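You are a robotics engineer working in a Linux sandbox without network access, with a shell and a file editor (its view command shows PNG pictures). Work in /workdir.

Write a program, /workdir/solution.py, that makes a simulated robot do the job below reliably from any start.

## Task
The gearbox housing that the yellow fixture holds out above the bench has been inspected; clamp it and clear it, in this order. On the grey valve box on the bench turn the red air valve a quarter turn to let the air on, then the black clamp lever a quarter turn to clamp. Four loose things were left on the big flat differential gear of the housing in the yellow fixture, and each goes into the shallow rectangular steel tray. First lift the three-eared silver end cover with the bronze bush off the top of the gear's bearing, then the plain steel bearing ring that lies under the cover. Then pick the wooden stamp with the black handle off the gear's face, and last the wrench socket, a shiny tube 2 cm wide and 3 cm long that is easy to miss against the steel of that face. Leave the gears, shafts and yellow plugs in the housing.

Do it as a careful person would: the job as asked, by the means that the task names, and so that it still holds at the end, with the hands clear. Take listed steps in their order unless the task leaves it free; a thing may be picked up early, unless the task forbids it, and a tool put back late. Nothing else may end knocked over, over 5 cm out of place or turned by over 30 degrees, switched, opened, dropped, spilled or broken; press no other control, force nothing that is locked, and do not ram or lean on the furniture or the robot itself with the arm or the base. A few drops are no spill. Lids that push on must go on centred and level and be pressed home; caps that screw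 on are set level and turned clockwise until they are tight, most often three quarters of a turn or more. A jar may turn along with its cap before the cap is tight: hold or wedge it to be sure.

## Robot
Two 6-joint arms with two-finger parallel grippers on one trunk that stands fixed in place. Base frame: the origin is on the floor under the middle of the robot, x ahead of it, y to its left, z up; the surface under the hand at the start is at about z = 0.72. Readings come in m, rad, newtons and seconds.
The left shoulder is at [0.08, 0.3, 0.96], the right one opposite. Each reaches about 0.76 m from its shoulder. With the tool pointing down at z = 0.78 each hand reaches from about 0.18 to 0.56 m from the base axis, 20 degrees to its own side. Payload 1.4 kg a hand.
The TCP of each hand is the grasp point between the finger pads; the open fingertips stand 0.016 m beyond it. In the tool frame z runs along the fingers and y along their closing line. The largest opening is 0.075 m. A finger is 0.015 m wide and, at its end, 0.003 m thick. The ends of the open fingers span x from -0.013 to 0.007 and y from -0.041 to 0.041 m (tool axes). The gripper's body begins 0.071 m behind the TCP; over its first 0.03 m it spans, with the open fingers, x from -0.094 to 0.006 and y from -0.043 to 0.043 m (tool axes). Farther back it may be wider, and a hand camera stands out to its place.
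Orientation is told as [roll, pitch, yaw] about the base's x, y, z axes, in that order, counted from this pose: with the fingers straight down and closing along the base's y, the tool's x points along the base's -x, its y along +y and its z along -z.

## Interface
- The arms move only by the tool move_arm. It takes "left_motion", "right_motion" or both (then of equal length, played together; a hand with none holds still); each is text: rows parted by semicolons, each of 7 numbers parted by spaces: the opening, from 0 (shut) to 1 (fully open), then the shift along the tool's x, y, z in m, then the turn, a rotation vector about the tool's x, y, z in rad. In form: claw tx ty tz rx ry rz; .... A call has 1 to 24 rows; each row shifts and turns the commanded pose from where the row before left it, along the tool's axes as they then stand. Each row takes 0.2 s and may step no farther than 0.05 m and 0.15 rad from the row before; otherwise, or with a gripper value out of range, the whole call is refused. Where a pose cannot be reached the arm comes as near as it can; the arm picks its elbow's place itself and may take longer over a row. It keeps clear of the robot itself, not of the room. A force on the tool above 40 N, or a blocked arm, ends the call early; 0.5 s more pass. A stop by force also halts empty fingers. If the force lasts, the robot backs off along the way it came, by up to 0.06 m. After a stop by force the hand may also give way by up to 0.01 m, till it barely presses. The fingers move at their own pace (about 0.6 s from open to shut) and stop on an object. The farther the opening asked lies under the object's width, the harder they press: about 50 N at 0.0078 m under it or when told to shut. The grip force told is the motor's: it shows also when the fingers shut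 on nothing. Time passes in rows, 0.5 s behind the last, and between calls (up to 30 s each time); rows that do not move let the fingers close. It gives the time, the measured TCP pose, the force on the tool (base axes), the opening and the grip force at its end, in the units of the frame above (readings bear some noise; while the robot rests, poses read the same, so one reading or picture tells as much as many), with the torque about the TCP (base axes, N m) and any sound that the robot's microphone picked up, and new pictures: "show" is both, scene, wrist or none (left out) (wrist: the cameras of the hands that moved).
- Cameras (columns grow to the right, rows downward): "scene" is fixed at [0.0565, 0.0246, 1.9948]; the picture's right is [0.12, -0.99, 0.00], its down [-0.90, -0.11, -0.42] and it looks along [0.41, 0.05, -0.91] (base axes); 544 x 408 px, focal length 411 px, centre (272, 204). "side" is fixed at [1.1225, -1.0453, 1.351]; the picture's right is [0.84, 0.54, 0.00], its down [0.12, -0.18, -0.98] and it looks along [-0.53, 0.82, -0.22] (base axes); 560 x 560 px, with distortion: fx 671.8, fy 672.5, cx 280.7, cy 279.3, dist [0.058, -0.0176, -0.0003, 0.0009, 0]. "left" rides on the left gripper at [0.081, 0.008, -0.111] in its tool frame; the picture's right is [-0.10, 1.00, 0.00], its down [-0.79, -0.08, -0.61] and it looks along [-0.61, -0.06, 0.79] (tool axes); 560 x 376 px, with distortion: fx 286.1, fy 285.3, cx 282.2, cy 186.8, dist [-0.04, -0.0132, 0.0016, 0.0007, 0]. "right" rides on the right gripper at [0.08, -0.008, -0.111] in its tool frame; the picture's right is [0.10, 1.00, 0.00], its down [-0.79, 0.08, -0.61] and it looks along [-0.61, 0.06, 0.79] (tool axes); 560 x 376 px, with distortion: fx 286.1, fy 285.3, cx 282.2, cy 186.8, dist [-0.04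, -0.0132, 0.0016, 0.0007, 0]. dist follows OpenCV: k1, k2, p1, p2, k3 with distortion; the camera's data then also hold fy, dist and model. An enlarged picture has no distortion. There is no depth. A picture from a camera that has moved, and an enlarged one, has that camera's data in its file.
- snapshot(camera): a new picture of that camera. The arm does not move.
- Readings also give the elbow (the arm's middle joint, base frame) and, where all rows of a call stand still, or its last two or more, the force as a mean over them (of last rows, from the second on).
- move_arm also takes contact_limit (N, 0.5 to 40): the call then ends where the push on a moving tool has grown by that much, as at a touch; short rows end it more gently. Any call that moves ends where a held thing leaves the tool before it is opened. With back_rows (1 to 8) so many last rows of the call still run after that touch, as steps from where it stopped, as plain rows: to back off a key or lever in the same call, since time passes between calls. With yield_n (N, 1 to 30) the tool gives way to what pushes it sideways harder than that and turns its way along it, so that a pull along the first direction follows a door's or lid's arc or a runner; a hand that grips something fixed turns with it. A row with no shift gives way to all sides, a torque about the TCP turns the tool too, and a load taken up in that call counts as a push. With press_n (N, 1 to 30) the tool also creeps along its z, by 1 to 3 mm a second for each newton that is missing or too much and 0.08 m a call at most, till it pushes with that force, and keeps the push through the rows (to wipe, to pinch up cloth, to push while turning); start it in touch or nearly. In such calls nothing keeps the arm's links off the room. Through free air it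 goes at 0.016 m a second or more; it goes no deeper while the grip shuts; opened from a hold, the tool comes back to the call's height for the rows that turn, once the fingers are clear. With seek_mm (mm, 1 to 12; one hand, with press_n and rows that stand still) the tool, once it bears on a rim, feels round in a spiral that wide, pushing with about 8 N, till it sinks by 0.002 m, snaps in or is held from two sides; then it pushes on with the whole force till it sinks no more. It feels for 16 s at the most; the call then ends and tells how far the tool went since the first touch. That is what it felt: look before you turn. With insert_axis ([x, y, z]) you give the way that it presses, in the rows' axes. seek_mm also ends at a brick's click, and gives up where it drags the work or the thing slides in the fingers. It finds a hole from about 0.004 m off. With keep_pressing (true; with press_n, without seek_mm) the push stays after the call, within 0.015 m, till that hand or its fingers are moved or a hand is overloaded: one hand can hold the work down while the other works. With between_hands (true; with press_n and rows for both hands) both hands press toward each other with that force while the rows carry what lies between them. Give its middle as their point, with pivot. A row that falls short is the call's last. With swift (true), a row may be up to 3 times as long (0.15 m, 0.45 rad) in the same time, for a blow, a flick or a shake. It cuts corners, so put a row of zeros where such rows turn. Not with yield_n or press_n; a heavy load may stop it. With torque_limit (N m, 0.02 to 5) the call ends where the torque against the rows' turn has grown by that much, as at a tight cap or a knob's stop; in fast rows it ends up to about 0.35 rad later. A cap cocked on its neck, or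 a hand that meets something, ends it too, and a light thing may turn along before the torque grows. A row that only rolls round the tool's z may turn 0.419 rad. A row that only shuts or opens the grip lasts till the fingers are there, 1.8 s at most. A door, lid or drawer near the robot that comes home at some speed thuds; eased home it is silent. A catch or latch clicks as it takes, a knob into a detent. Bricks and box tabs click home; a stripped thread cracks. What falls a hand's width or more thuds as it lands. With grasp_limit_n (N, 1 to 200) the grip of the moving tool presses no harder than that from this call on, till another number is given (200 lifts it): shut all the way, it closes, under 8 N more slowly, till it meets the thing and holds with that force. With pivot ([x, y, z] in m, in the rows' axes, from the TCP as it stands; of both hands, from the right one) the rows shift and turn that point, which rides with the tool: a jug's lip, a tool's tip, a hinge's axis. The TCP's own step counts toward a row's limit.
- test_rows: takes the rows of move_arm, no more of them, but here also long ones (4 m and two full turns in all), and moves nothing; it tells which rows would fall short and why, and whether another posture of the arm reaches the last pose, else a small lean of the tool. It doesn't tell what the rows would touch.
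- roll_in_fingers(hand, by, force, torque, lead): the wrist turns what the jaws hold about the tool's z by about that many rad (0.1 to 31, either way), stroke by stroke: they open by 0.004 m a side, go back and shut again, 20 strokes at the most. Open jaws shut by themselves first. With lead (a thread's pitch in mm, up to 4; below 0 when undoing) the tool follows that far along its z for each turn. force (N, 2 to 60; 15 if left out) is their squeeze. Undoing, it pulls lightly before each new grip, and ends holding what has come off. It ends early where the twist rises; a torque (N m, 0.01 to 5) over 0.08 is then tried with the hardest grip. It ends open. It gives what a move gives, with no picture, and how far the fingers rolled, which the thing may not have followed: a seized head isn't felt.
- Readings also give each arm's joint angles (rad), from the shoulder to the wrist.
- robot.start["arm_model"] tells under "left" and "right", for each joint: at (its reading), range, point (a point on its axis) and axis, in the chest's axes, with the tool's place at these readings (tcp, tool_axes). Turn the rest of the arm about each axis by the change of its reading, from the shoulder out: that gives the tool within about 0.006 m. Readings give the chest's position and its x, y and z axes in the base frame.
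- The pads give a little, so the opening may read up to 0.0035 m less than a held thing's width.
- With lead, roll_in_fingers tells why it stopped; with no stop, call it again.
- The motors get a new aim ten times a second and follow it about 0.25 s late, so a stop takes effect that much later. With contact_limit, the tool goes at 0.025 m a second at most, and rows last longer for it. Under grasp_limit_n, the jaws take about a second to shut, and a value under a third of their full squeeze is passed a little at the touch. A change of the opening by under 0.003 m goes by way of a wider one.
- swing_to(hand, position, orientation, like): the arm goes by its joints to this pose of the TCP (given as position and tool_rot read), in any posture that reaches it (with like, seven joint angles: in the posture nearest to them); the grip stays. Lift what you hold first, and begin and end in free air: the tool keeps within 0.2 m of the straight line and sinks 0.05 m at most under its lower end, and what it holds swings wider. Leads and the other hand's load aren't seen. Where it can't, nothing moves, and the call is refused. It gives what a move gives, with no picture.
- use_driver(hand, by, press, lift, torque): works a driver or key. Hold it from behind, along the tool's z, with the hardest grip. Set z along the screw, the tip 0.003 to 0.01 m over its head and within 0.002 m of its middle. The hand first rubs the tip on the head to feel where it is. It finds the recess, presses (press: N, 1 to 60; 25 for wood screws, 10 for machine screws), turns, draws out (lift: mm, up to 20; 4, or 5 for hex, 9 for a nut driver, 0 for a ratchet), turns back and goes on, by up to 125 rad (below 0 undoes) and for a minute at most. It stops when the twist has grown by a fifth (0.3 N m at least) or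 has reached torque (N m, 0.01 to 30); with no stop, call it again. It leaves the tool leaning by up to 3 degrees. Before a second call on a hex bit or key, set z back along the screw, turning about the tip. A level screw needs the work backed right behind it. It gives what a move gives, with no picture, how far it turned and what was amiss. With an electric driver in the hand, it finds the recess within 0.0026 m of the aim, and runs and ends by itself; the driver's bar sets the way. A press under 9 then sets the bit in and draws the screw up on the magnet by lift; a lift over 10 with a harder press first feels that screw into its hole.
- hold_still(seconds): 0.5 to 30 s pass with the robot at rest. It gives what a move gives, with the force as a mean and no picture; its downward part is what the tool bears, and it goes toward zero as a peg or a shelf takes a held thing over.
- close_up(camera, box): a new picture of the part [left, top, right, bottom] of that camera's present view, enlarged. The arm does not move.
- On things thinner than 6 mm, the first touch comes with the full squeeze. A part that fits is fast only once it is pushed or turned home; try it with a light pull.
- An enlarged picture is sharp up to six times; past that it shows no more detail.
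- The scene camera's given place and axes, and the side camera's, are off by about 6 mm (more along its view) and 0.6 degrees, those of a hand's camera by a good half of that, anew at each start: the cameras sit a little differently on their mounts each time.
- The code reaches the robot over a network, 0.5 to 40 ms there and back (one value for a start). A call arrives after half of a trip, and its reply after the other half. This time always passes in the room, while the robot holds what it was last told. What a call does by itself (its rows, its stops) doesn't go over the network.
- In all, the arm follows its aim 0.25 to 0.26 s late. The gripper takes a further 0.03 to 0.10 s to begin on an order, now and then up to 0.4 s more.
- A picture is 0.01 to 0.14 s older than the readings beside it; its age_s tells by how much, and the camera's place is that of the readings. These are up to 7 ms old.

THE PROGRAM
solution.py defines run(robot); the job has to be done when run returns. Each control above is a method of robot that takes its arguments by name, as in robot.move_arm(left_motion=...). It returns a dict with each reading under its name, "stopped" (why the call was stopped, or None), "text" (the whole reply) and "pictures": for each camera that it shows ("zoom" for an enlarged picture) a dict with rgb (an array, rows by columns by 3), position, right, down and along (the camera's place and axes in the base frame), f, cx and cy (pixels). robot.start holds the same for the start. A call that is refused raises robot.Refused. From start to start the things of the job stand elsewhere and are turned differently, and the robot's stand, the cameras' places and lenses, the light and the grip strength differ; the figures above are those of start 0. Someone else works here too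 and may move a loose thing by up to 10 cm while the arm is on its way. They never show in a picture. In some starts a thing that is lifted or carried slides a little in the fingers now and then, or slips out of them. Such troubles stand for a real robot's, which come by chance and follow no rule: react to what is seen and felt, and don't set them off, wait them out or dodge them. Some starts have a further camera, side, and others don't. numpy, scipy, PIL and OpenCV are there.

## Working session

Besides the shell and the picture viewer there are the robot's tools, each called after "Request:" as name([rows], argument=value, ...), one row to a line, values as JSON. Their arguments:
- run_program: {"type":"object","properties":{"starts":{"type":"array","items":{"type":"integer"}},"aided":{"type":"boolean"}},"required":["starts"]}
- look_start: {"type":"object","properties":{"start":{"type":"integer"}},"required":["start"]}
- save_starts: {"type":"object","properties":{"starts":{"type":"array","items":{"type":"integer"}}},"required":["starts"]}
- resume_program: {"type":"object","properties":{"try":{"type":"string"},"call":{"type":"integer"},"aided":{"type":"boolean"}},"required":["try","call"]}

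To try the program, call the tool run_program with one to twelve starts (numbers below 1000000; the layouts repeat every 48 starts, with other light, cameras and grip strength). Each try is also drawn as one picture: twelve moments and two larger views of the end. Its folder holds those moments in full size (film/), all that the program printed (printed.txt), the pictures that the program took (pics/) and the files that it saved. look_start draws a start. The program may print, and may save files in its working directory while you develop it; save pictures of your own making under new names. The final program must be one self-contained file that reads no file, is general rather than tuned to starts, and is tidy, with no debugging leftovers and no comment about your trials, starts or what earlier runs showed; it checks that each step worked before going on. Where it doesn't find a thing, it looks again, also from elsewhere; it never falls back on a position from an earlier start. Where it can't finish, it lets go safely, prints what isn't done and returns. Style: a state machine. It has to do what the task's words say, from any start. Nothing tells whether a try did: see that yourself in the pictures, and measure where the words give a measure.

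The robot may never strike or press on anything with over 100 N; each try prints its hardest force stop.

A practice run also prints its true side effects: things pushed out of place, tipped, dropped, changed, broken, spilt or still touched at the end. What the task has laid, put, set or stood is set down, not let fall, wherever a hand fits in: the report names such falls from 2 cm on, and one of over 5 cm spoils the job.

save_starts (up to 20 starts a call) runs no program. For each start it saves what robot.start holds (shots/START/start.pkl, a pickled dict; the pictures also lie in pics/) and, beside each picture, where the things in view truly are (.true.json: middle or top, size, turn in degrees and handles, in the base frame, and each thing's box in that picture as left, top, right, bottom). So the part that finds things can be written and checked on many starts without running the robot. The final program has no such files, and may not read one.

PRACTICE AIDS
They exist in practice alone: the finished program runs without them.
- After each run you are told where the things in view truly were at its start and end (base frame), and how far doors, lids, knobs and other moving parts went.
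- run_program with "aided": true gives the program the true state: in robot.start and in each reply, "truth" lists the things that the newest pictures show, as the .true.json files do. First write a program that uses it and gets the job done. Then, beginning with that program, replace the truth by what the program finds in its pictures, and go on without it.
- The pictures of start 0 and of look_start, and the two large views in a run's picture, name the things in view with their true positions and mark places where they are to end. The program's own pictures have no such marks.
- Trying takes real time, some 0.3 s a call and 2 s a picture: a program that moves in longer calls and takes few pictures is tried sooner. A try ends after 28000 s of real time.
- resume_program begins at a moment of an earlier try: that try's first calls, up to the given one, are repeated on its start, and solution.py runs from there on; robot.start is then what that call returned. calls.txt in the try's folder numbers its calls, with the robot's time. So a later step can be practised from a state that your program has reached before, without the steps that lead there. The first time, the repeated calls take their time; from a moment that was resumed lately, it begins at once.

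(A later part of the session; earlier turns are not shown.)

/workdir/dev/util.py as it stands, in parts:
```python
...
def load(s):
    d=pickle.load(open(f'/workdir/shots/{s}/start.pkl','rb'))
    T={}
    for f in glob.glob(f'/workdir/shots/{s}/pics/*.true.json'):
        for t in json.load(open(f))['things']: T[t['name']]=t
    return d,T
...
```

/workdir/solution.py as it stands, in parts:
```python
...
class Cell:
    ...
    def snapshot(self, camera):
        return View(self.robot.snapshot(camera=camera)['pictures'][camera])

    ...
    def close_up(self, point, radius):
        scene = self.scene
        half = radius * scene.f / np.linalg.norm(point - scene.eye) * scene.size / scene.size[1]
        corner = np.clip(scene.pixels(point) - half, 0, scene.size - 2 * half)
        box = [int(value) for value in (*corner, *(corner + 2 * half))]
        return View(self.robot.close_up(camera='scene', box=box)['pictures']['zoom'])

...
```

View /tmp/s1.png

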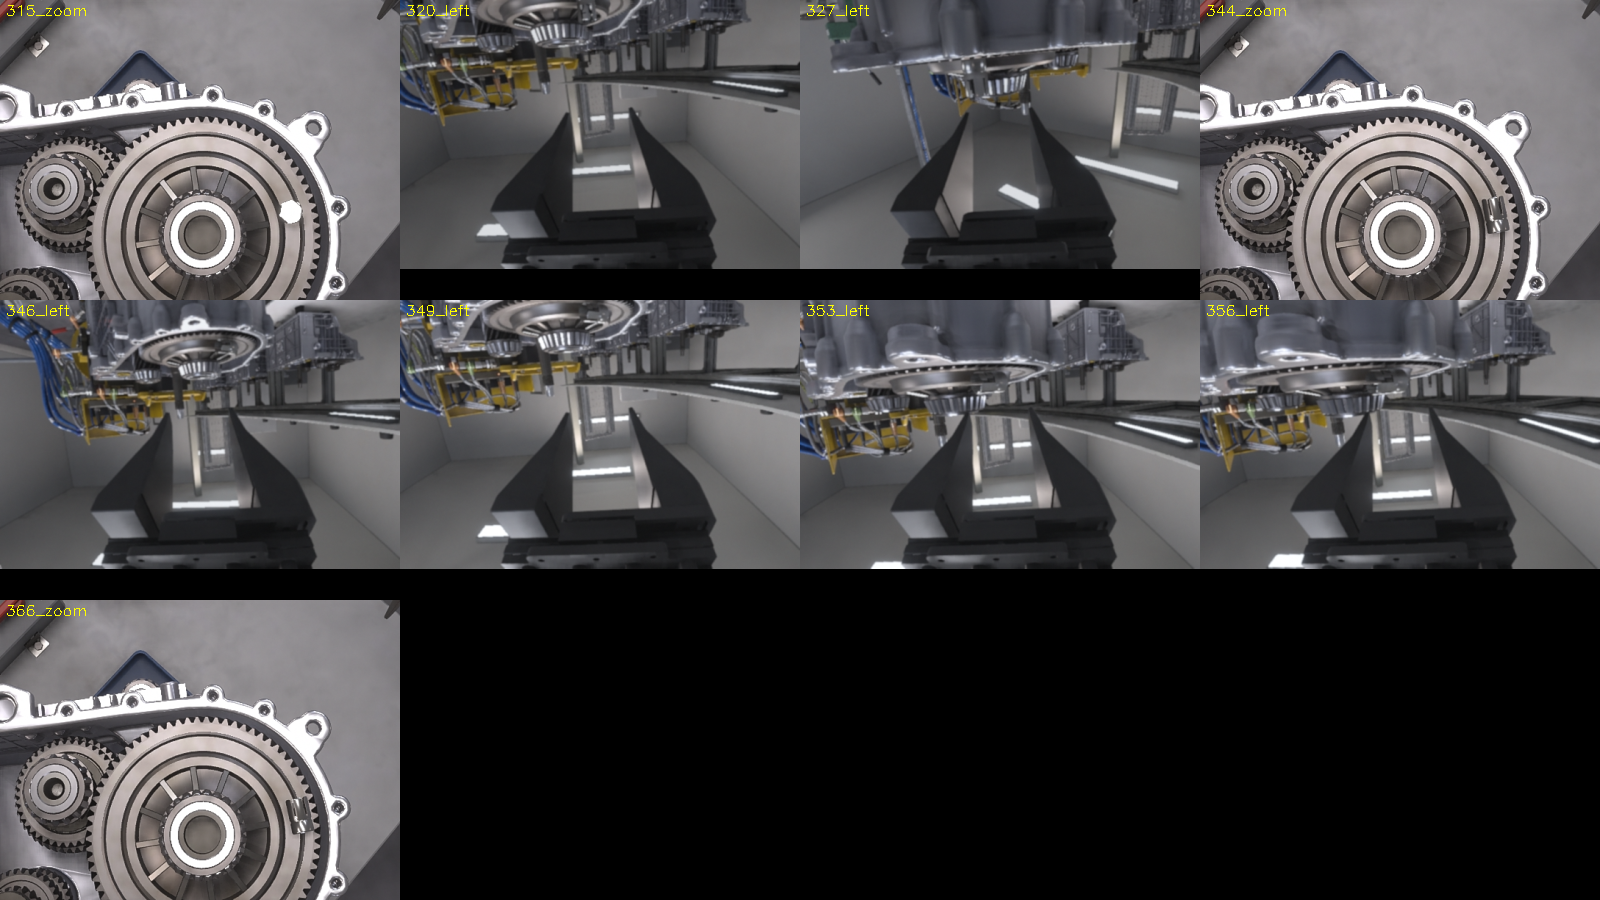

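```bash
cd /workdir && tail -40 runs/075_start2010/log.txt | cut -c1-260; cat mk.sh; ls dev | tr '\n' ' '
```

```text
[484.9]   seek socket [87] at [ 619.   315.5 1161. ] yaw 0 moved [-0.9  4.3  0. ] e 0.35 t 0.00
[484.9]   plan_grip socket slide 0 [ 617.9  312.9 1182.7] heading -41 dip 16 merit 25.4 room 5.6 gap 13.2 q [-0.21, 0.6, 0.65, 0.7, 0.7, -0.35]
[484.9] STATE close_in socket real 442
[488.2]   move [ 606.1  323.1 1192.6] dip 15 miss [-0.9  0.2  5.5] lag [-0.6 -2.2  2.5] w 41.6 elbow 0.689
[491.1]   aim [ 606.1  323.1 1192.6] from [-0.9  0.2  5.5] to [-3.7  2.8  2.2] dip 13.8 F [-0.9 -0.8 -2.9]
[492.2]   move [ 619.8  311.3 1187.6] dip 15 miss [  5.    2.2 -13.8] lag [ 3.3 -1.6 -6.5] w 41.6 elbow 0.677
[496.3]   aim [ 617.9  312.9 1182.7] from [  3.2   3.8 -18.8] to [ 2.2 -4.2  0.1] dip 17.0 F [9.1 2.  7.1]
[497.7]   jaws 0.2 0.0228 F [-5.  -1.2  0.2]
[498.8]   jaws 0.0 0.0228 F [-4.7 -1.1 -0.5]
[498.8] STATE lift socket real 450
[500.3]   move [ 609.   319.9 1206.6] dip 17 miss [-0.7  1.7  5.5] lag [ 0.3 -0.1  3. ] w 22.8 elbow 0.442
[504.6]   move [ 446.4  276.1 1270. ] dip 17 miss [-3.4 -1.9 -2.9] lag [-2.9 -1.9 -0.1] w 22.8 elbow 1.279
[504.6] STATE carry socket real 455
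[504.6]     TRUTH socket [ 454.  273. 1265.] -42.0 tilt 2 [1.25, 1.279]
[504.6]   seek other2 [] at [410.6 -51.1 720. ] yaw 56 moved [0.1 1.  0. ] e 0.81 t 0.00
[504.6]   seek other2 [] at [410.7 -51.2 720. ] yaw 56 moved [0.1 0.8 0. ] e 0.82 t 0.00
[504.6]   seek other2 [88] at [410.5 -52.1 720. ] yaw 56 moved [-0.1 -0.9  0. ] e 0.87 t 0.00
[504.6]   BARE 1.32
[504.6] STATE lay_down socket real 458
[504.6]   plan_place [466.5 -26.7 748.7] [-106.8   36.     0. ] gap 8.9 local [ 54. -32.   4.]
[522.8]   move [466.5 -26.7 828.7] dip 36 miss [-0.4 -0.8 -1.9] lag [-3.3 -2.6 -2.4] w 22.4 elbow 1.323
[522.8]     TRUTH socket [462. -49. 810.] -148.0 tilt 20 [0.791, 0.828]
[522.8]   register tray 89 e 0.52 off [ 3.3 33.2 -8.9] [ 2.8  2.7 -1. ] change [-5.1  0.3 -9.7] [-0.1  2.   0.7] q [-0.3  0.3  0.6  5.   1.2 -3.6] [15.2 18.6  3.9]
[522.8]   seek steel drip tray [] at [408.7 -52.6 720. ] yaw 56 moved [-1.8 -0.5  0. ] e 0.49 t 0.00
[525.6]   move [466.5 -26.7 808.7] dip 36 miss [3.1 1.2 0.7] lag [-0.2 -1.3 -1.6] w 22.4 elbow 1.269
[527.1]   move [466.5 -26.7 779.9] dip 36 miss [-2.   1.5 -3.1] lag [-2.2  0.3 -4.8] w 22.4 elbow 1.276
[528.9]   move [466.5 -26.7 751.9] dip 36 miss [-0.  -0.4 -1.8] lag [-2.2 -0.3 -6.7] w 22.4 elbow 1.3
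[529.8]   move [466.5 -26.7 742.7] dip 36 miss [-1.1  0.3 -7.7] lag [-1.   0.2 -7.9] w 22.9 elbow 1.295
[531.2]   jaws 0.56 0.0419 F [ 0.5 -0.4  1. ]
[533.3]   move [471.2 -11.2 792.4] dip 36 miss [ 3.3 -3.1 10.3] lag [ 3.1 -3.  10.7] w 41.9 elbow 1.295
[534.5]   move [472.3  -7.5 828.7] dip 36 miss [-0.2  0.7  2.1] lag [ 2.9 -2.2 12.8] w 41.9 elbow 1.253
[534.5] STATE check_laid socket real 479
[537.9]   move [342.   20.8 880. ] dip 82 miss [ -4.9   1.  -13. ] lag [-2.  -1.4 -0.9] w 75.2 elbow 1.442
[537.9]     TRUTH socket [470. -47. 738.] -148.0 tilt 0 [0.724, 0.752]
[537.9]   register tray 90 e 0.69 off [ 7.6 39.1  3. ] [-0.9  5.5  1.8] change [ 2.8 -3.6  4.8] [ 0.7 -0.3 -1.4] q [-0.6  0.6 -0.   5.   0.4 -2.5] [17.  18.   7.8]
[537.9]   seek steel drip tray [] at [410.9 -52.3 720. ] yaw 56 moved [ 0.3 -0.2  0. ] e 0.69 t 0.00
[537.9]   seek socket [91] at [465.1 -17.6 724. ] yaw -67 moved [-2.   7.3  0. ] e 0.38 t 0.00
[537.9] STATE withdraw  real 481
[542.2]   move [416.4 278.  990. ] dip 55 miss [3.  0.4 5.2] lag [ 1.2 -0.9  4.5] w 75.2 elbow 1.946
[542.2] END real 483
#!/bin/sh
cd /workdir
if [ "$1" = final ]; then cat src/*.py > solution.py; else cat src/*.py dev/debug.py > solution.py; fi
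python -m py_compile solution.py && wc -l solution.py
above.pkl b1.py b2.py b3.py b4.py b5.py b6.py b7.py b8.py base.py debug.py e1.py e2.py e3.py e4.py e5.py e6.py ed.py f1.py f2.py f3.py far.py final_071.py final_074.py fk.py g1.py g2.py g3.py hook.py hook2.py hook3.py hook4.py jl.py jl2.py jq.py k2.py kin.py lib.py mkabove.py p1.py p2.py p3.py p4.py q1.py q2.py q3.py q4.py q5.py q6.py r1.py r10.py r11.py r12.py r13.py r14.py r15.py r2.py r3.py r4.py r5.py r6.py r7.py r8.py r9.py rad.py s1.py s2.py sh.py sh2.py sl1.py so1.py st1.py st2.py st3.py st4.py st5.py st6.py st7.py t1.py t10.py t2.py t3.py t4.py t5.py t6.py t7.py t8.py t9.py tr1.py tr2.py tr3.py tr4.py tr5.py tr6.py tr7.py util.py 
```

```bash
cd /workdir && sed -n 1,214p src/10_geometry.py
```

```text
"""Turns the air valve and the clamp lever, then clears four loose parts off the gear into the steel tray.

Things are found by fitting outlines of their shapes to the pictures. The joints are too soft to trust their readings,
so each hand measures its own error by looking at the things that it is about to work on."""
import collections
import contextlib
import copy
import math
import re
from dataclasses import dataclass, field
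from itertools import islice, product
from typing import NamedTuple

import cv2
import numpy as np
from scipy.spatial.transform import Rotation

UP = np.array([0.0, 0.0, 1.0])
TOOL_DOWN = np.diag([-1.0, 1.0, -1.0])
WRIST = np.array([-0.045, 0.0, -0.24])  # in the tool's axes
KNUCKLE = np.array([-0.09, 0.0, -0.17])  # the wrist's motor, which stands out ahead of steep fingers


# ---------------------------------------------------------------- geometry

def rot(vector):
    return cv2.Rodrigues(np.asarray(vector, float))[0]


def rotvec(matrix):
    return Rotation.from_matrix(matrix).as_rotvec()


def level(angle):
    """The level unit vector at a heading in degrees."""
    return np.array([math.cos(math.radians(angle)), math.sin(math.radians(angle)), 0.0])


def bearing(vector):
    return math.degrees(math.atan2(vector[1], vector[0]))


def wrap(angle):
    return (angle + 180.0) % 360.0 - 180.0


def spin(angle):
    return rot(UP * math.radians(angle))


def attitude(heading, dip, roll=0.0):
    """Tool axes with the fingers along a heading, dipping below the horizon, and the jaws rolled from level."""
    return Rotation.from_euler('ZXY', [heading, roll, dip - 90.0], degrees=True).as_matrix() @ TOOL_DOWN


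def angles_of(axes):
    """The heading, dip and roll of tool axes."""
    heading, roll, pitch = Rotation.from_matrix(axes @ TOOL_DOWN).as_euler('ZXY', degrees=True)
    return heading, pitch + 90.0, roll


def squared(axes):
    """The rotation nearest to rounded axes."""
    u, _, vt = np.linalg.svd(axes)
    return u @ vt


class Pose(NamedTuple):
    at: np.ndarray
    axes: np.ndarray

    def point(self, local):
        return self.at + self.axes @ local

    def outward(self, local):
        return Pose(self.point(local.at), self.axes @ local.axes)

    def inward(self, other):
        return Pose((other.at - self.at) @ self.axes, self.axes.T @ other.axes)

    def heading(self):
        """Where the fingers point, or the hand faces if they point down."""
        return bearing(self.axes[:, 2] + self.axes[:, 0] * self.axes[2, 2])

    def moved(self, back=0.0, up=0.0):
        """Drawn back level, and raised."""
        return Pose(self.at - level(self.heading()) * back + UP * up, self.axes)

    def backed(self, distance):
        """Drawn back along the fingers."""
        return Pose(self.at - self.axes[:, 2] * distance, self.axes)

    def tipped(self, angle):
        """With the fingers turned up about the wrist."""
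        turn = rot([0.0, -math.radians(angle), 0.0])
        return self.outward(Pose(WRIST - turn @ WRIST, turn))

    def swung(self, centre, angle):
        return Pose(centre + spin(angle) @ (self.at - centre), spin(angle) @ self.axes)


def sample_line(line, spacing):
    """Evenly spaced points of a polyline, each with a second point a little farther on."""
    run = np.r_[0, np.cumsum(np.linalg.norm(np.diff(line, axis=0), axis=1))]
    count = max(1, round(run[-1] / spacing))
    steps = (np.arange(count)[:, None] + 0.5) * run[-1] / count + [0.0, 3e-4]
    return np.stack([np.interp(steps, run, line[:, k]) for k in range(3)], -1)


class Solid:
    """An upright prism or cone, in millimetres: a rectangle grown by a radius that may taper from foot to top.

    `seen` names the edges that show in pictures: foot, top, sides."""

    def __init__(self, z, radius=0.0, half=(0, 0), at=(0, 0), seen='fts', tint=None, filled=True, turn=0,
                 arc=(0, 360), bore=0.0):
        self.z, self.radius, self.bore, self.half, self.at = (np.broadcast_to(pair, 2) / 1000.0
                                                              for pair in (z, radius, bore, half, at))
        self.seen, self.tint, self.filled, self.axes = seen, tint, filled, spin(turn)[:2, :2]
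        self.middle = np.r_[self.at, self.z.mean()]
        angles = np.radians(np.linspace(*arc, 73) + 0.01)
        rays = np.stack([np.cos(angles), np.sin(angles)], 1)
        self.loops = [np.c_[(np.sign(rays) * self.half + size * rays) @ self.axes.T + self.at, np.full(73, height)]
                      for sizes in (self.radius, self.bore)[:1 + self.bore.any()]
                      for size, height in zip(sizes, self.z)]

    def edges(self, eye, spacing):
        foot, top = self.loops[:2]
        shown = [line for line, key in zip(self.loops, 'ftft') if key in self.seen]
        if 's' in self.seen:
            sight, middle = foot + top - 2 * eye, self.middle - eye
            spread = sight @ np.cross(middle, UP) / (sight @ middle)
            shown += [np.array([foot[i], top[i]]) for i in (spread.argmin(), spread.argmax())]
        return np.concatenate([sample_line(line, spacing) for line in shown])

    def distance(self, points):
        flat = np.abs((points[..., :2] - self.at) @ self.axes) - self.half
        x, y, z = flat[..., 0], flat[..., 1], points[..., 2]
        out = np.hypot(np.maximum(x, 0), np.maximum(y, 0)) + np.minimum(np.maximum(x, y), 0)
        across = out - np.interp(z, self.z, self.radius)
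        if self.bore.any():
            across = np.maximum(across, np.interp(z, self.z, self.bore) - out)
        along = np.maximum(self.z[0] - z, z - self.z[1])
        return np.where(along > 0, np.hypot(np.maximum(across, 0), along), np.maximum(across, along))


class Wire:
    """An edge through given points, in millimetres."""
    seen, tint, filled, middle = True, None, False, np.zeros(3)

    def __init__(self, points):
        self.points = np.array(points) / 1000.0

    def edges(self, eye, spacing):
        return sample_line(self.points, spacing)


class Thing:
    """A shape in some place: `at` is the origin of its solids, `turn` a heading in degrees or the shape's axes."""

    def __init__(self, shape, at, turn=0.0):
        self.shape, self.at = shape, np.array(at, float)
        self.axes = turn if np.ndim(turn) else spin(turn)
        self.yaw, self.upright = bearing(self.axes[:, 0]), self.axes[2, 2] > 0.99

    def world(self, local):
        return self.at + np.asarray(local, float) @ self.axes.T

    def local(self, points):
        return (points - self.at) @ self.axes

    def hull(self):
        return self.world(np.concatenate([line for solid in self.shape for line in solid.loops]))

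    def footprint(self):
        """The middle of the circle that it stands in, at the height of its lowest point, and that circle's radius."""
        hull = self.hull()
        middle, radius = cv2.minEnclosingCircle(np.float32(hull[:, :2] * 1000))
        return np.r_[np.divide(middle, 1000), hull[:, 2].min()], radius / 1000

    def plinth(self, height):
        """A disc over its footprint, so many millimetres high."""
        at, size = self.footprint()
        return Thing([Solid((-20, height), 1000 * size)], at)

    def shifted(self, shift):
        return Thing(self.shape, self.at + shift, self.axes)

    def swung(self, centre, angle):
        return Thing(self.shape, *Pose(self.at, self.axes).swung(centre, angle))

    def distance(self, points):
        local = self.local(points)
        return np.min([s.distance(local) for s in self.shape if s.filled] + [np.ones(local.shape[:-1])], axis=0)

    def hides(self, points, eye):
        sight = (eye - points) / np.linalg.norm(eye - points, axis=1, keepdims=True)
        rays = self.local(points[:, None] + sight[:, None] * np.geomspace(0.002, 0.13, 20)[:, None])
        hidden = np.zeros(len(points), bool)
        for solid in self.shape:
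            if solid.filled:
                near = np.abs(rays[..., 2] - solid.middle[2]) < np.ptp(solid.z) / 2
                hidden[np.nonzero(near)[0][solid.distance(rays[near]) < -0.0003]] = True
        return hidden

    def sketch(self, view, pixels):
        """Pairs of neighbouring points on the edges, with the tint and a spot inside the solid that each is on.

        Tints count only while the thing stands upright."""
        spacing = pixels * np.linalg.norm(self.at - view.eye) / view.f
        parts = [(solid, solid.edges(self.local(view.eye), spacing)) for solid in self.shape if solid.seen]
        return (self.world(np.concatenate([pairs for _, pairs in parts])),
                np.array([solid.tint if self.upright else None for solid, pairs in parts for _ in pairs]),
                self.world(np.concatenate([0.6 * pairs[:, 0] + 0.4 * solid.middle for solid, pairs in parts])))
```

```bash
cd /workdir && cat dev/debug.py | head -150; cat dev/ed.py; cat dev/so1.py | head -60
```

```text
# ================================================================ development logging
import time as _time, traceback as _tb
np.set_printoptions(suppress=True, linewidth=220, precision=1)
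_S = {'n': 0, 'truth': {}, 't0': _time.time(), 'job': None, 'sim': 0}
_NAMES = {id(COVER): 'bearing end cover', id(RING): 'bearing outer ring', id(STAMP): 'inspection stamp', id(SOCKET): 'socket', id(TRAY): 'steel drip tray'}

def _log(*a):
    with open('log.txt', 'a') as f: print('[%5.1f]' % _S['sim'], *a, file=f)
    if a[0] in ('  SOUND',) or a[0].startswith('END'): print('[%5.1f]' % _S['sim'], *[str(x)[:150] for x in a])

def _save(view, things, tag, others=()):
    _S['n'] += 1
    s = 2 if view.size[0] == 560 else 1.5
    im = cv2.resize(view.rgb, None, fx=s, fy=s, interpolation=cv2.INTER_CUBIC)
    for u, v in np.rint((view.pixels(Sketch(view, things, others, 0, 3000).pairs[:, 0]) + .5) * s - .5).astype(int):
        im[v, max(u - 1, 0):u + 1] = (255, 0, 0)
    if view.size[0] == 560: im = im[::-1, ::-1].copy()
    cv2.putText(im, '%d %s' % (_S['n'], tag), (6, im.shape[0] - 8), 0, 0.7, (255, 255, 0), 2)
    cv2.imwrite('d%03d.jpg' % _S['n'], im[..., ::-1])
    return _S['n']

_fit = Fit.__init__
def _f(self, *a, **k):
    _fit(self, *a, **k); _S['fit'] = self
_lk = likeliest
def likeliest(finds):
    out = _lk(list(finds)); _S['fit'] = out[1]; return out
Fit.__init__ = _f

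def dip_of(a): return angles_of(a)[1] if abs(a[2, 1]) < 0.8 else -np.degrees(np.arcsin(a[2, 2]))
def _tilt(t): return np.degrees(np.arccos(np.clip(t.axes[2, 2], -1, 1)))
_seek = seek
def seek(view, things, *a, **k):
    out, fit = _seek(view, things, *a, **k)
    if _S.get('quiet'): return out, fit
    name = _NAMES.get(id(things[0].shape), 'other%d' % len(things[0].shape))
    n = [_save(v, out, name) for v in [view] if (v.size[0] == 560 and name != 'steel drip tray') or v.f > 600]
    _log('  seek', name, n, 'at', out[0].at * 1000, 'yaw %.0f' % out[0].yaw, 'moved', (out[0].at - things[0].at) * 1000, 'e %.2f t %.2f' % (fit.edges, fit.tint))
    return out, fit
_rec = recognise
def recognise(view, part, spot, reach, others):
    _S['quiet'] = 1; t, e = _rec(view, part, spot, reach, others); _S['quiet'] = 0
    if t is None: return t, e
    _log('  recognise', _NAMES[id(part.shape)], _save(view, [t], 'recognise %.2f' % e), 'spot', spot * 1000, 'foot', t.footprint()[0] * 1000, 'tilt %.0f e %.2f' % (_tilt(t), e))
    return t, e
_lr = Cell.leaning_ring
def _lrr(self, view):
    _S['quiet'] = 1; t, e = _lr(self, view); _S['quiet'] = 0
    _log('  leaning', _save(view, [t], 'leaning %.2f' % e), t.at * 1000, 'e %.2f' % e); return t, e
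Cell.leaning_ring = _lrr
_chg = Cell.changes
def _c(self, part):
    out = list(_chg(self, part)); _S['n'] += 1; im = self.scene.rgb.copy(); im[np.isnan(self.bare_detail() - self.backdrop)] //= 2; im = cv2.resize(im, None, fx=1.5, fy=1.5)
    for k, p in enumerate(out): cv2.putText(im, str(k), tuple(int(x) for x in self.scene.pixels(p) * 1.5), 0, 0.5, (255, 0, 0), 1)
    cv2.imwrite('d%03d.jpg' % _S['n'], im[..., ::-1]); _log('  changes', _S['n'], len(out)); return out
Cell.changes = _c

import pickle as _pk
_look = Hand.look
def _l(self):
    v = _look(self); _S['look'] = v; return v
Hand.look = _l
_odd = odd_spot
def odd_spot(*a):
    out = _odd(*a); _log('  odd_spot', out[0] * 1000, '%.2f' % out[1]); return out
_reg = Hand.register
def _err(h):
    p, r = h.pose(), h.reading()
    return (p.at - r.at) * 1000, np.degrees(rotvec(r.axes.T @ p.axes))
def _r(self, things, *a, **k):
    prior = copy.deepcopy(self.beliefs[self.site]); view = None
    try:
        view = _reg(self, things, *a, **k)
    finally:
        f = _S['fit']; v = f.sketch.view; v = v.placed(f.undone(Pose(v.eye, v.axes)))
        n = _save(v, things, 'reg %s %.2f' % (self.site, f.edges))
        now = _err(self); post = self.beliefs[self.site]; self.beliefs[self.site] = prior; old = _err(self); self.beliefs[self.site] = post
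        _log('  register', self.site, n, 'e %.2f' % f.edges, 'off', now[0], now[1], 'change', now[0] - old[0], now[1] - old[1], 'q', np.degrees(post.error[:6]), post.error[6:] * 1000)
        names = {id(globals()[k]): k for k in ('COVER', 'RING', 'STAMP', 'SOCKET', 'TRAY', 'VALVE_BOX')}
        _pk.dump(dict(n=n, site=self.site, side=self.side, jpg=cv2.imencode('.png', v.rgb)[1], f=v.f, centre=v.centre, eye=v.eye, axes=v.axes, mount=tuple(self.mount), laden=bool(self.laden),
                      reply={k: x for k, x in self.reply.items() if k.startswith(self.side)}, e=f.edges, truth=_S.get('raw'),
                      things=[(names.get(id(t.shape), 'gear' if len(t.shape) > 9 else t.shape[0].tint), t.at, t.yaw) for t in things]), open('look%03d.pkl' % n, 'wb'))
    return view
Hand.register = _r

_follow = Hand.follow
def _s(self, goals, pace, *a, **k):
    _follow(self, goals, pace, *a, **k)
    _log('  move', goals[-1].at * 1000, 'dip %.0f' % dip_of(goals[-1].axes), 'miss', (goals[-1].at - self.pose().at) * 1000, 'lag', (self.command.at - self.reading().at) * 1000, 'w %.1f' % (self.width() * 1000), 'elbow', self.reply[self.side + '_joint angles'][3])
Hand.follow = _s

_aim = Hand.aim
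def _a(self, point):
    t, b = _S['sim'], point - self.pose().at; _aim(self, point)
    _log('  aim', point * 1000, 'from', b * 1000, 'to', (point - self.pose().at) * 1000, 'dip %.1f' % dip_of(self.pose().axes), 'F', self.force())
Hand.aim = _a
Hand.force = lambda self: np.array(self.reply[self.side + '_contact_force'])

_send = Hand.send
def _se(self, rows, **k):
    try: return _send(self, rows, **k)
    finally:
        _S['sim'] = self.reply['time_s']; _S.setdefault('trace', []).append(0)
        if 'heard:' in self.reply['text']: _log('  heard', re.search('heard:.*', self.reply['text'])[0])
        if self.reply['stopped']: _log('  STOP', self.reply['stopped'])
        if 'out of reach' in self.reply['text']: _log('  STOP', re.search('out of reach.*', self.reply['text'])[0][40:])
        _r = self.reading()
        with open('moves.txt', 'a') as f: print('[%5.1f]' % _S['sim'], self.side, len(rows), 'cmd', self.command.at * 1000, 'read-cmd', (_r.at - self.command.at) * 1000, np.degrees(rotvec(_r.axes @ self.command.axes.T)), 'F', self.force(), 'T', self.reply[self.side + '_torque'], 'w %.1f' % (self.width() * 1000), np.round(self.reply[self.side + '_joint angles'], 2).tolist(), repr([l for l in self.reply['text'].split('\n') if not l.startswith(('left_', 'right_', 'chest', 'time_s', 'left joints', 'right joints'))]), file=f)
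        if not np.any(rows): _log('  jaws', self.claw, self.width(), 'F', self.force())
Hand.send = _se

class _Robot:
    def __init__(self, r): self._r = r
    def __getattr__(self, k):
        f = getattr(self._r, k)
        if k not in ('snapshot', 'close_up'): return f
        def g(**kw):
            out = f(**kw)
            _S['raw'] = out.get('truth')
            for t in out.get('truth') or []:
                if t['name'] in list(_NAMES.values()) + ['red air valve', 'black clamp lever']:
                    c = np.array(t['centre']); old = _S['truth'].get(t['name'])
                    if old is None or np.linalg.norm(c - old) > 0.0015:
                        _log('    TRUTH', t['name'], c * 1000, t.get('yaw'), 'tilt', t.get('tilt'), t.get('foot_top_z')); _S['truth'][t['name']] = c
            return out
        return g

def _grip(self, out):
    p = out.pose; cl = lambda th: 1000 * self.hand.clearance(p.at, p.axes, out.opening, th)
    _log('  plan_grip', out.part.name, 'slide', out.slide or round(out.pull, 4), p.at * 1000, 'heading %.0f dip %.0f merit %.1f' % (bearing(p.axes[:, 2]), dip_of(p.axes), out.merit * 1000), 'room %.1f gap %.1f' % (cl([self.cell.fixed(GEAR)] + self.cell.things_on('gear', out.part)), cl([self.cell.fixed(BULGES)])), 'q', np.round(self.hand.solve(p)[0], 2).tolist())

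def _wrap(cls, name):
    f = getattr(cls, name)
    def g(self, *a, **k):
        if name == 'close_in': _grip(self.ways, self.grip)
        if cls is Job: _log('STATE', name, getattr(self.cell.next_part(), 'name', ''), 'real %.0f' % (_time.time() - _S['t0']))
        try: out = f(self, *a, **k)
        except Trouble as e:
            _log('TROUBLE', e); raise
        if name == 'plan_place':
            p = out[0]; obs = [Thing(TRAY_WALLS, a[1].at, a[1].yaw), self.cell.box, TRUNK] + self.cell.things_on('tray')
            _log('  ' + name, p.at * 1000, np.array(angles_of(p.axes)), 'gap %.1f' % (1000 * self.hand.clearance(p.at, p.axes, a[0].opening, obs)), 'local', a[1].local(out[1].footprint()[0]) * 1000)
        if name == 'plan_pinch':
            _log('  ' + name, out.pose.at * 1000, np.array(angles_of(out.pose.axes)), 'local', a[0].thing.local(out.pose.point(PAD)) * 1000, 'opening %.0f merit %.1f' % (out.opening * 1000, out.merit * 1000))
        if name == 'plan_grip': _grip(self, out)
        return out
    g.__name__ = name
    setattr(cls, name, g)
def sub(f,a,b):
    f='/workdir/src/'+{'g':'10_geometry.py','s':'20_shapes.py','v':'30_vision.py','a':'40_arm.py','j':'70_job.py','c':'50_cell.py','w':'60_ways.py'}.get(f,f)
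    s=open(f).read(); assert s.count(a)==1,(f,a,s.count(a)); open(f,'w').write(s.replace(a,b))
def between(f,a,z,b):
    f='/workdir/src/'+{'g':'10_geometry.py','s':'20_shapes.py','v':'30_vision.py','a':'40_arm.py','j':'70_job.py','c':'50_cell.py','w':'60_ways.py'}.get(f,f)
    s=open(f).read(); assert s.count(a)==1,(f,a,s.count(a)); i=s.index(a); k=s.index(z,i+1); open(f,'w').write(s[:i]+b+s[k:])
g,s,v,a,j,c,w='gsvajcw'
import glob,re,numpy as np
rows=[]
num=lambda s:np.array([float(x) for x in s.split()])
for f in sorted(glob.glob('/workdir/runs/0[5-9]*/log.txt')):
    on=False;hd=None
    for l in open(f):
        if 'plan_grip socket' in l: hd=re.search(r'heading (\S+) dip (\S+)',l).groups()
        if 'STATE' in l:
            if on: rows.append((round(x/50)*50,int(hd[0]),int(hd[1]),np.abs(np.array(E)).max(0),np.array(E)[-1],'lift' in l,f[14:27]))
            on='close_in socket' in l; E=[]
        elif on:
            for m in re.finditer(r'(?:miss|from|to) \[([^\]]*)\]',l):
                e=num(m[1]); h=np.radians(float(hd[0])); E.append([e[0]*np.cos(h)+e[1]*np.sin(h),-e[0]*np.sin(h)+e[1]*np.cos(h),e[2]])
            m=re.search(r'aim \[([^\]]*)\]',l)
            if m: x=num(m[1])[0]-15
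import collections
G=collections.defaultdict(list)
for r in rows: G[r[0],round(r[1]/15)*15].append(r)
np.set_printoptions(precision=1,suppress=True)
for k in sorted(G):
    g=G[k]; print(k,len(g),'dip',np.mean([r[2] for r in g]).round(),'mean max err',np.mean([r[3] for r in g],0),'worst',np.max([r[3] for r in g],0),'final',np.abs([r[4] for r in g]).max(0),'failed',[r[6] for r in g if not r[5]])
```

```bash
cd /workdir && grep -n "STATE view_gear socket" runs/075_start2010/log.txt; awk '/STATE view_gear socket/{f=1} f{print} /STATE close_in socket/{exit}' runs/075_start2010/log.txt | cut -c1-230; cat dev/util.py | head -80
```

```text
386:[459.7] STATE view_gear socket real 420
[459.7] STATE view_gear socket real 420
[466.2]   move [ 446.4  276.1 1270. ] dip 30 miss [-0.9  0.8  1. ] lag [ 0.7 -0.5 -2.2] w 41.6 elbow 0.845
[466.2]   odd_spot [ 619.9  311.2 1161. ] 2.36
[466.2]   register gear 82 e 0.43 off [  1.2   9.8 -13. ] [-0.8  4.6  1. ] change [ 1.3 -1.6 -0.2] [ 0.  -0.2 -0. ] q [-1.2  0.9  1.1  2.6 -0.4 -1.5] [1.5 1.4 8.3]
[469.5]   move [ 517.1  309.  1272.6] dip 20 miss [ 4.2  0.1 -1.5] lag [ 4.9 -0.9 -3.5] w 41.6 elbow 0.941
[469.5]   register gear 83 e 0.45 off [  0.4  11.5 -15.4] [-0.7  4.6  1. ] change [-1.9  0.5  0.5] [ 0.1  0.  -0.2] q [-1.3  0.8  1.   2.9 -0.6 -1.3] [0.7 2.1 8.3]
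[469.5] STATE choose_grip socket real 426
[469.5]   plan_grip socket slide 0 [ 617.9  312.9 1182.7] heading -41 dip 16 merit 25.7 room 5.6 gap 13.2 q [-0.21, 0.58, 0.72, 0.65, 0.68, -0.34]
[469.5] STATE approach socket real 433
[479.8]   move [ 557.4  365.2 1271.7] dip 16 miss [-8.7 -0.8  8.1] lag [-0.   0.3  0.1] w 41.6 elbow 0.482
[481.6]   move [ 576.3  348.8 1211.9] dip 16 miss [-1.  -2.8  1.2] lag [-1.  -2.4  1.5] w 41.6 elbow 0.625
[481.6]   register gear 84 e 0.53 off [ -0.2  11.4 -13. ] [ 0.5  1.7 -2.4] change [ 1.9 -1.  -2.1] [ 0.2 -0.3  0.5] q [-1.2  1.   1.   2.2 -0.8 -1.5] [0.7 1.2 5.9]
[481.6]   seek socket [85] at [ 620.3  315.8 1161. ] yaw 0 moved [0.4 4.6 0. ] e 0.23 t 0.00
[484.9]   move [ 592.2  335.1 1211.9] dip 16 miss [ 1.7  0.1 -6.2] lag [ 1.  -2.3 -5. ] w 41.6 elbow 0.489
[484.9]   register gear 86 e 0.44 off [ -1.1  10.9 -15.6] [ 1.3  1.6 -2.9] change [-1.7 -0.9 -2. ] [ 0.7 -0.4 -0.7] q [-1.4  1.3  0.7  2.2 -1.8 -0.9] [-0.6  1.2  4. ]
[484.9]   seek socket [87] at [ 619.   315.5 1161. ] yaw 0 moved [-0.9  4.3  0. ] e 0.35 t 0.00
[484.9]   plan_grip socket slide 0 [ 617.9  312.9 1182.7] heading -41 dip 16 merit 25.4 room 5.6 gap 13.2 q [-0.21, 0.6, 0.65, 0.7, 0.7, -0.35]
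[484.9] STATE close_in socket real 442
import numpy as np, pickle, json, glob, cv2
def load(s):
    d=pickle.load(open(f'/workdir/shots/{s}/start.pkl','rb'))
    T={}
    for f in glob.glob(f'/workdir/shots/{s}/pics/*.true.json'):
        for t in json.load(open(f))['things']: T[t['name']]=t
    return d,T
def loadpic(path):
    c=json.load(open(path.replace('.png','.json')))
    for k in ('position','right','down','along','dist'):
        if k in c: c[k]=np.array(c[k])
    c['rgb']=cv2.imread(path)[...,::-1].copy()
    return c
def proj(c,P):
    d=np.asarray(P,float)-c['position']; z=d@c['along']; x=d@c['right']/z; y=d@c['down']/z
    if 'dist' in c:
        k1,k2,p1,p2,k3=c['dist']; r=x*x+y*y; g=1+k1*r+k2*r*r+k3*r**3
        x,y=x*g+2*p1*x*y+p2*(r+2*x*x), y*g+p1*(r+2*y*y)+2*p2*x*y
    return np.stack([c['cx']+c['f']*x,c['cy']+c.get('fy',c['f'])*y],-1)
def rectify(c,ctr,z,half,res):
    n=int(2*half/res); g=(np.arange(n)-(n-1)/2)*res
    X=ctr[0]-g[:,None]+0*g[None]; Y=ctr[1]-g[None]+0*g[:,None]
    uv=proj(c,np.stack([X,Y,X*0+z],-1)).astype(np.float32)-0.5
    return cv2.remap(c['rgb'],uv[...,0],uv[...,1],cv2.INTER_CUBIC)
def sheet(ims,n,path,rgb=True):
    ims=list(ims); h=max(i.shape[0] for i in ims); w=max(i.shape[1] for i in ims)
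    ims=[np.pad(i if i.ndim==3 else np.dstack([i]*3),((0,h-i.shape[0]),(0,w-i.shape[1]),(0,0))) for i in ims]
    while len(ims)%n: ims.append(ims[0]*0)
    o=np.vstack([np.hstack(ims[i:i+n]) for i in range(0,len(ims),n)])
    cv2.imwrite(path,o[...,::-1] if rgb else o)
def circle(c,r,z,n=72):
    a=np.linspace(0,2*np.pi,n+1); return np.stack([c[0]+r*np.cos(a),c[1]+r*np.sin(a),a*0+z],-1)
def poly(im,c,P,col=(255,0,0),s=1):
    P=np.asarray(P); ok=(P-c['position'])@c['along']>0.02
    uv=(proj(c,P)*s-0.5)*16
    for i in range(len(P)-1):
        if ok[i] and ok[i+1] and np.abs(uv[i:i+2]).max()<1e5: cv2.line(im,tuple(uv[i].astype(int)),tuple(uv[i+1].astype(int)),col,1,cv2.LINE_AA,4)
def rect(t,z,hx=.085,hy=.105):
    a=np.radians(t['yaw']); u=np.array([np.cos(a),np.sin(a),0]); v=np.array([-np.sin(a),np.cos(a),0]); c=np.array([*t['centre'][:2],z])
    K=[c+hx*i*u+hy*j*v for i,j in ((1,1),(1,-1),(-1,-1),(-1,1),(1,1))]
    return np.concatenate([np.linspace(K[i],K[i+1],10) for i in range(4)])
```

```bash
cd /workdir/dev && export PYTHONPATH=.:$PYTHONPATH && cat lib.py | head -40; cat mkabove.py | head -50; python - <<'E'
from util import *
d,T=load(42)
for k,t in T.items(): print(k,t.get('centre'),t.get('size'),t.get('yaw'))
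E
grep -n "seek other" ../runs/075_start2010/log.txt | head -12
```

```text
import glob as _g
for _f in sorted(_g.glob('/workdir/src/*.py')): exec(compile(open(_f).read(),_f,'exec'))
from util import load,loadpic,sheet
import glob,time,pickle,json
np.set_printoptions(suppress=True,linewidth=200,precision=4)
def draw(view,pairs,s=1,flip=False,col=(255,0,0),im=None,txt=None):
    if im is None: im=cv2.resize(view.rgb,None,fx=s,fy=s,interpolation=cv2.INTER_CUBIC) if s!=1 else view.rgb.copy()
    if pairs is not None and len(pairs):
      for u,v in np.rint((view.pixels(pairs[:,0])+0.5)*s-0.5).astype(int):
        if 0<=u<im.shape[1] and 0<=v<im.shape[0]: im[v,u]=col; im[v,max(u-1,0)]=col
    if flip: im=im[::-1,::-1].copy()
    if txt: cv2.putText(im,txt,(4,16),0,0.5,(255,255,0),1,cv2.LINE_AA)
    return im
def truth_things(T):
    g=np.array(T['bearing outer ring']['centre']); yaw=T['bearing outer ring']['yaw']+90
    gear=Thing(GEAR+HOUSING,[g[0],g[1],FACE_Z],yaw)
    foot=lambda n:[*T[n]['centre'][:2],T[n]['foot_top_z'][0]]
    return dict(gear=gear,ring=Thing(RING,foot('bearing outer ring')),cover=Thing(COVER,foot('bearing end cover'),yaw+60),
      stamp=Thing(STAMP,foot('inspection stamp'),T['inspection stamp']['yaw']),socket=Thing(SOCKET,foot('socket')),
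      tray=Thing(TRAY,foot('steel drip tray'),T['steel drip tray']['yaw']),box=Thing(VALVE_BOX,T['red air valve']['pivot'],yaw),
      red=Thing(lever('red'),T['red air valve']['pivot'],yaw-90),black=Thing(lever('black'),T['black clamp lever']['pivot'],yaw))

def show(view,things,s=1,flip=False,txt=None,others=()):
    return draw(view,Sketch(view,things,others,0,3000).pairs,s,flip,txt=txt)

SH={'COVER':COVER,'RING':RING,'STAMP':STAMP,'SOCKET':SOCKET,'TRAY':TRAY,'VALVE_BOX':VALVE_BOX,'gear':GEAR+HOUSING,'red':lever('red'),'black':lever('black')}
def loadlook(f):
    L=pickle.load(open(f,'rb')); rgb=cv2.imdecode(L['jpg'],1)
    a=L['axes']; v=View(dict(position=L['eye'],right=a[:,0],down=a[:,1],along=a[:,2],f=L['f'],cx=L['centre'][0]+.5,cy=L['centre'][1]+.5,rgb=rgb))
    L['view']=v; L['th']=[Thing(SH[n],at,yaw) for n,at,yaw in L['things']]; L['names']=[t[0] for t in L['things']]; L['file']=f
    return L
def crop(view,things,box,s,txt=None):
    im=show(view,things,s); x0,y0,x1,y1=box; im=im[y0*s:y1*s,x0*s:x1*s][::-1,::-1].copy()
    if txt: cv2.putText(im,txt,(4,16),0,0.5,(255,255,0),1,cv2.LINE_AA)
    return im
# collects the close-ups of the gear from earlier runs, with the truth
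from lib import *
import os,re
num=lambda s:[float(x) for x in re.findall(r'-?\d+\.?\d*',s)]
out=[]; seen=set()
for d in sorted(glob.glob('../runs/0*_start*'))[::-1]:
    st=int(d.split('start')[1])
    if st in seen or not os.path.exists(d+'/log.txt') or int(d.split('/')[2][:3])<30: continue
    S,T=load(st%48); th=truth_things(T); got=[]
    for f in sorted(glob.glob(d+'/pics/*_zoom.json')):
        p=json.load(open(f)); p['rgb']=cv2.imread(f[:-4]+'png')[...,::-1]; v=View(p)
        c=v.on_plane(v.size/2,FACE_Z); r=np.linalg.norm(c-v.eye)*v.size[1]/2/v.f
        if np.linalg.norm(c-th['gear'].at)<0.035 and 0.12<r<0.14: got.append(f)
        if len(got)==2: break
    if got: seen.add(st)
    for f in got:
        p=json.load(open(f)); p['rgb']=cv2.imread(f[:-4]+'png')[...,::-1]; v=View(p)
        (g,),fit=seek(v,[Thing(GEAR,th['gear'].at)],0.025,samples=4000)
        off=g.at-th['gear'].at
        out.append(dict(f=f,st=st,gear=g.at,yaw=th['gear'].yaw,stamp=th['stamp'].at+off,syaw=th['stamp'].yaw,socket=th['socket'].at+off,k=got.index(f)))
        print(f,'%.2f'%fit.edges,(off*1000).round(),flush=True)
pickle.dump(out,open('above.pkl','wb'))
red air valve [0.63, -0.146, 0.794] None None
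black clamp lever [0.646, -0.255, 0.794] None None
bearing end cover [0.68, 0.246, 1.227] [0.084, 0.084, 0.02] -90.0
steel drip tray [0.408, -0.075, 0.732] [0.17, 0.21, 0.025] 56.0
bearing outer ring [0.677, 0.249, 1.209] [0.069, 0.066, 0.016] -90.0
inspection stamp [0.608, 0.208, 1.195] [0.05, 0.026, 0.068] -59.0
socket [0.615, 0.29, 1.175] [0.024, 0.021, 0.028] -90.0
taper roller bearing [0.61, 0.07, 0.735] [0.055, 0.055, 0.022] 0.0
blue parts tray [0.66, 0.19, 0.729] [0.34, 0.2, 0.018] -90.0
differential gear [0.677, 0.249, 1.111] [0.189, 0.189, 0.18] -39.0
plugs drawer [0.436, -0.07, 0.597] None None
bolts drawer [0.436, -0.57, 0.597] None None
short-pinion output shaft [0.732, 0.135, 1.082] [0.1, 0.1, 0.22] -22.0
2:[  0.0]   seek other4 [] at [ 629.2 -106.2  775. ] yaw 0 moved [-0.8 20.9  0. ] e 0.78 t 0.92
3:[  0.0]   seek other4 [] at [1027.1 -192.4  775. ] yaw -135 moved [34.8 13.   0. ] e 0.09 t 0.46
11:[  0.0]   seek other4 [1] at [ 629.7 -106.1  775. ] yaw 0 moved [0.4 0.1 0. ] e 0.78 t 0.97
12:[  0.0]   seek other7 [] at [ 675.8  261.  1161. ] yaw 0 moved [ 75.8 261.    0. ] e 0.46 t 0.04
13:[  0.0]   seek other7 [2] at [ 675.9  261.2 1161. ] yaw 0 moved [0.1 0.2 0. ] e 0.45 t 0.06
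14:[  0.0]   seek other33 [3] at [ 675.9  264.4 1161. ] yaw 0 moved [-0.   3.2  0. ] e 0.66 t 0.00
15:[  0.0]   seek other2 [] at [ 624.5 -456.2  720. ] yaw -91 moved [167.1 -66.9   0. ] e 0.23 t 0.00
16:[  0.0]   seek other2 [] at [410.6 -51.2 720. ] yaw 56 moved [-46.5 178.1   0. ] e 0.84 t 0.00
17:[  0.0]   seek other2 [] at [410.5 -51.3 720. ] yaw 56 moved [-46.2  18.1   0. ] e 0.85 t 0.00
18:[  0.0]   seek other2 [] at [410.5 -51.2 720. ] yaw 56 moved [ -45.8 -141.9    0. ] e 0.85 t 0.00
19:[  0.0]   seek other2 [] at [423.7 324.3 720. ] yaw 88 moved [-32.2  73.6   0. ] e 0.28 t 0.00
20:[  0.0]   seek other2 [] at [423.  325.4 720. ] yaw 89 moved [-32.6 -85.3   0. ] e 0.28 t 0.00
```

```bash
cd /workdir && grep -n "TRUTH socket" runs/075_start2010/log.txt | head; cat > dev/probe.py <<'E'
def run(robot):
    def tell(r, tag):
        print(tag, {k: r[k] for k in ('left_position', 'left_tool_rot', 'left_grip_width', 'left_contact_force')})
    def look():
        r = robot.close_up(camera='scene', box=BOX)
        print([(t['centre'], t.get('tilt')) for t in r.get('truth') or [] if t['name'] == 'socket'])
    import numpy as np
    tell(robot.start, 'start')
    p = robot.snapshot(camera='scene')['pictures']['scene']
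    d = np.array([0.615, 0.30, 1.175]) - p['position']; z = d @ p['along']
    u, v = p['cx'] + p['f'] * (d @ p['right']) / z, p['cy'] + p['f'] * (d @ p['down']) / z
    BOX = [int(u - 48), int(v - 36), int(u + 48), int(v + 36)]
    look(); robot.snapshot(camera='left')
    try:
        p = robot.snapshot(camera='side')['pictures']['side']
        d = np.array([0.615, 0.29, 1.175]) - p['position']; z = d @ p['along']
        u, v = p['cx'] + p['f'] * (d @ p['right']) / z, p['cy'] + p['f'] * (d @ p['down']) / z
        robot.close_up(camera='side', box=[int(u - 45), int(v - 45), int(u + 45), int(v + 45)])
    except Exception as e: print(e)
    r = robot.move_arm(left_motion='0.2 0 0 0 0 0 0;0.2 0 0 0 0 0 0;0.2 0 0 0 0 0 0', grasp_limit_n=200); tell(r, 'shut'); look()
E
cp dev/probe.py solution.py
```

```text
10:[  0.0]     TRUTH socket [ 615.  290. 1175.] -90.0 tilt 0 [1.161, 1.189]
414:[504.6]     TRUTH socket [ 454.  273. 1265.] -42.0 tilt 2 [1.25, 1.279]
422:[522.8]     TRUTH socket [462. -49. 810.] -148.0 tilt 20 [0.791, 0.828]
434:[537.9]     TRUTH socket [470. -47. 738.] -148.0 tilt 0 [0.724, 0.752]
```

Request:
resume_program(try="074_start2010", call=322, aided=true)

```text
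start 2010: the program ran to its end; ended at 539 s after 7 calls; force stops 0; side effects: housing differential is still touched; socket is still touched; picture: runs/076_start2010/film.png
truly, at the start (base frame, m): red air valve middle [0.63, -0.146, 0.794], turned to 0.0 degrees (shut 0.0, open 90.0); black clamp lever middle [0.646, -0.255, 0.794], turned to 90.0 degrees (shut 0.0, open 90.0); bearing end cover middle [0.68, 0.246, 1.227], turned -90.0 degrees; steel drip tray middle [0.408, -0.075, 0.732], turned 56.0 degrees; bearing outer ring middle [0.677, 0.249, 1.209], turned -90.0 degrees; inspection stamp middle [0.608, 0.208, 1.195], turned -59.0 degrees; socket middle [0.615, 0.29, 1.175], turned -90.0 degrees; taper roller bearing middle [0.61, 0.31, 0.735], turned -90.0 degrees; taper roller bearing middle [0.61, 0.23, 0.735], turned -60.0 degrees; taper roller bearing middle [0.61, 0.15, 0.735], turned -30.0 degrees; blue parts tray middle [0.66, 0.19, 0.729], turned -90.0 degrees; taper roller bearing middle [0.61, 0.07, 0.735], turned 0.0 degrees; differential gear middle [0.677, 0.249, 1.111], turned -39.0 degrees; plugs drawer middle [0.436, -0.07, 0.597], slid to 0.0 (shut 0.0, open 0.36); short-pinion output shaft middle [0.732, 0.135, 1.082], turned -22.0 degrees; gauge plunger middle [0.69, -0.63, 0.801], slid to -0.0 (shut 0.0, open 0.037)
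truly, at the end (base frame, m): red air valve middle [0.646, -0.13, 0.794], turned to 90.0 degrees (shut 0.0, open 90.0); black clamp lever middle [0.63, -0.271, 0.794], turned to -0.0 degrees (shut 0.0, open 90.0); bearing end cover middle [0.434, -0.113, 0.745], turned -1.0 degrees; steel drip tray middle [0.408, -0.075, 0.732], turned 56.0 degrees; bearing outer ring middle [0.388, -0.026, 0.732], turned -89.0 degrees; inspection stamp middle [0.334, -0.073, 0.758], turned -77.0 degrees; socket middle [0.613, 0.301, 1.171], turned -49.0 degrees; differential gear middle [0.677, 0.249, 1.111], turned -39.0 degrees; wide-gear output shaft middle [0.808, 0.261, 1.079], turned -5.0 degrees; short-pinion output shaft middle [0.732, 0.135, 1.082], turned -22.0 degrees; gearbox housing middle [0.756, 0.218, 1.061], turned -39.0 degrees; input shaft middle [0.836, 0.173, 1.125], turned 12.0 degrees; yellow dust plug middle [0.907, 0.227, 1.151], turned -66.0 degrees; yellow dust plug middle [0.793, 0.053, 1.151], turned -66.0 degrees; yellow clamp jaw middle [0.954, 0.12, 1.191], slid to 0.0007 (shut -0.003, open 0.04); bolts drawer middle [0.436, -0.57, 0.597], slid to 0.0 (shut 0.0, open 0.36)
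truly, parts that move: red air valve turns from 0 (shut) to 90 (open) degrees: 0 at the start, 0 to 90 on the way, 90 at the end; black clamp lever turns from 0 (shut) to 90 (open) degrees: 90 at the start, -0 to 90 on the way, -0 at the end; plugs drawer slides from 0 (shut) to 360 (open) mm: 0 at the start, 0 to 0 on the way, 0 at the end; gauge plunger slides from 0 (shut) to 37 (open) mm: -0 at the start, -0 to -0 on the way, -0 at the end; bronze bush slides from 0 (shut) to 11 (open) mm: 0 at the start, 0 to 0 on the way, 0 at the end; yellow clamp jaw slides from -3 (shut) to 40 (open) mm: 0.7 at the start, 0.7 to 0.7 on the way, 0.7 at the end; bolts drawer slides from 0 (shut) to 360 (open) mm: 0 at the start, 0 to 0 on the way, 0 at the end
start {'left_position': [0.6207, 0.3052, 1.2016], 'left_tool_rot': [-0.042, -1.187, 0.068], 'left_grip_width': 0.042, 'left_contact_force': [2.4, -0.3, 3.5]}
[([0.614, 0.295, 1.171], 90)]
shut {'left_position': [0.6223, 0.3043, 1.2015], 'left_tool_rot': [-0.05, -1.192, 0.072], 'left_grip_width': 0.015, 'left_contact_force': [3.6, 0.1, 5.5]}
[([0.613, 0.301, 1.171], 82)]
```

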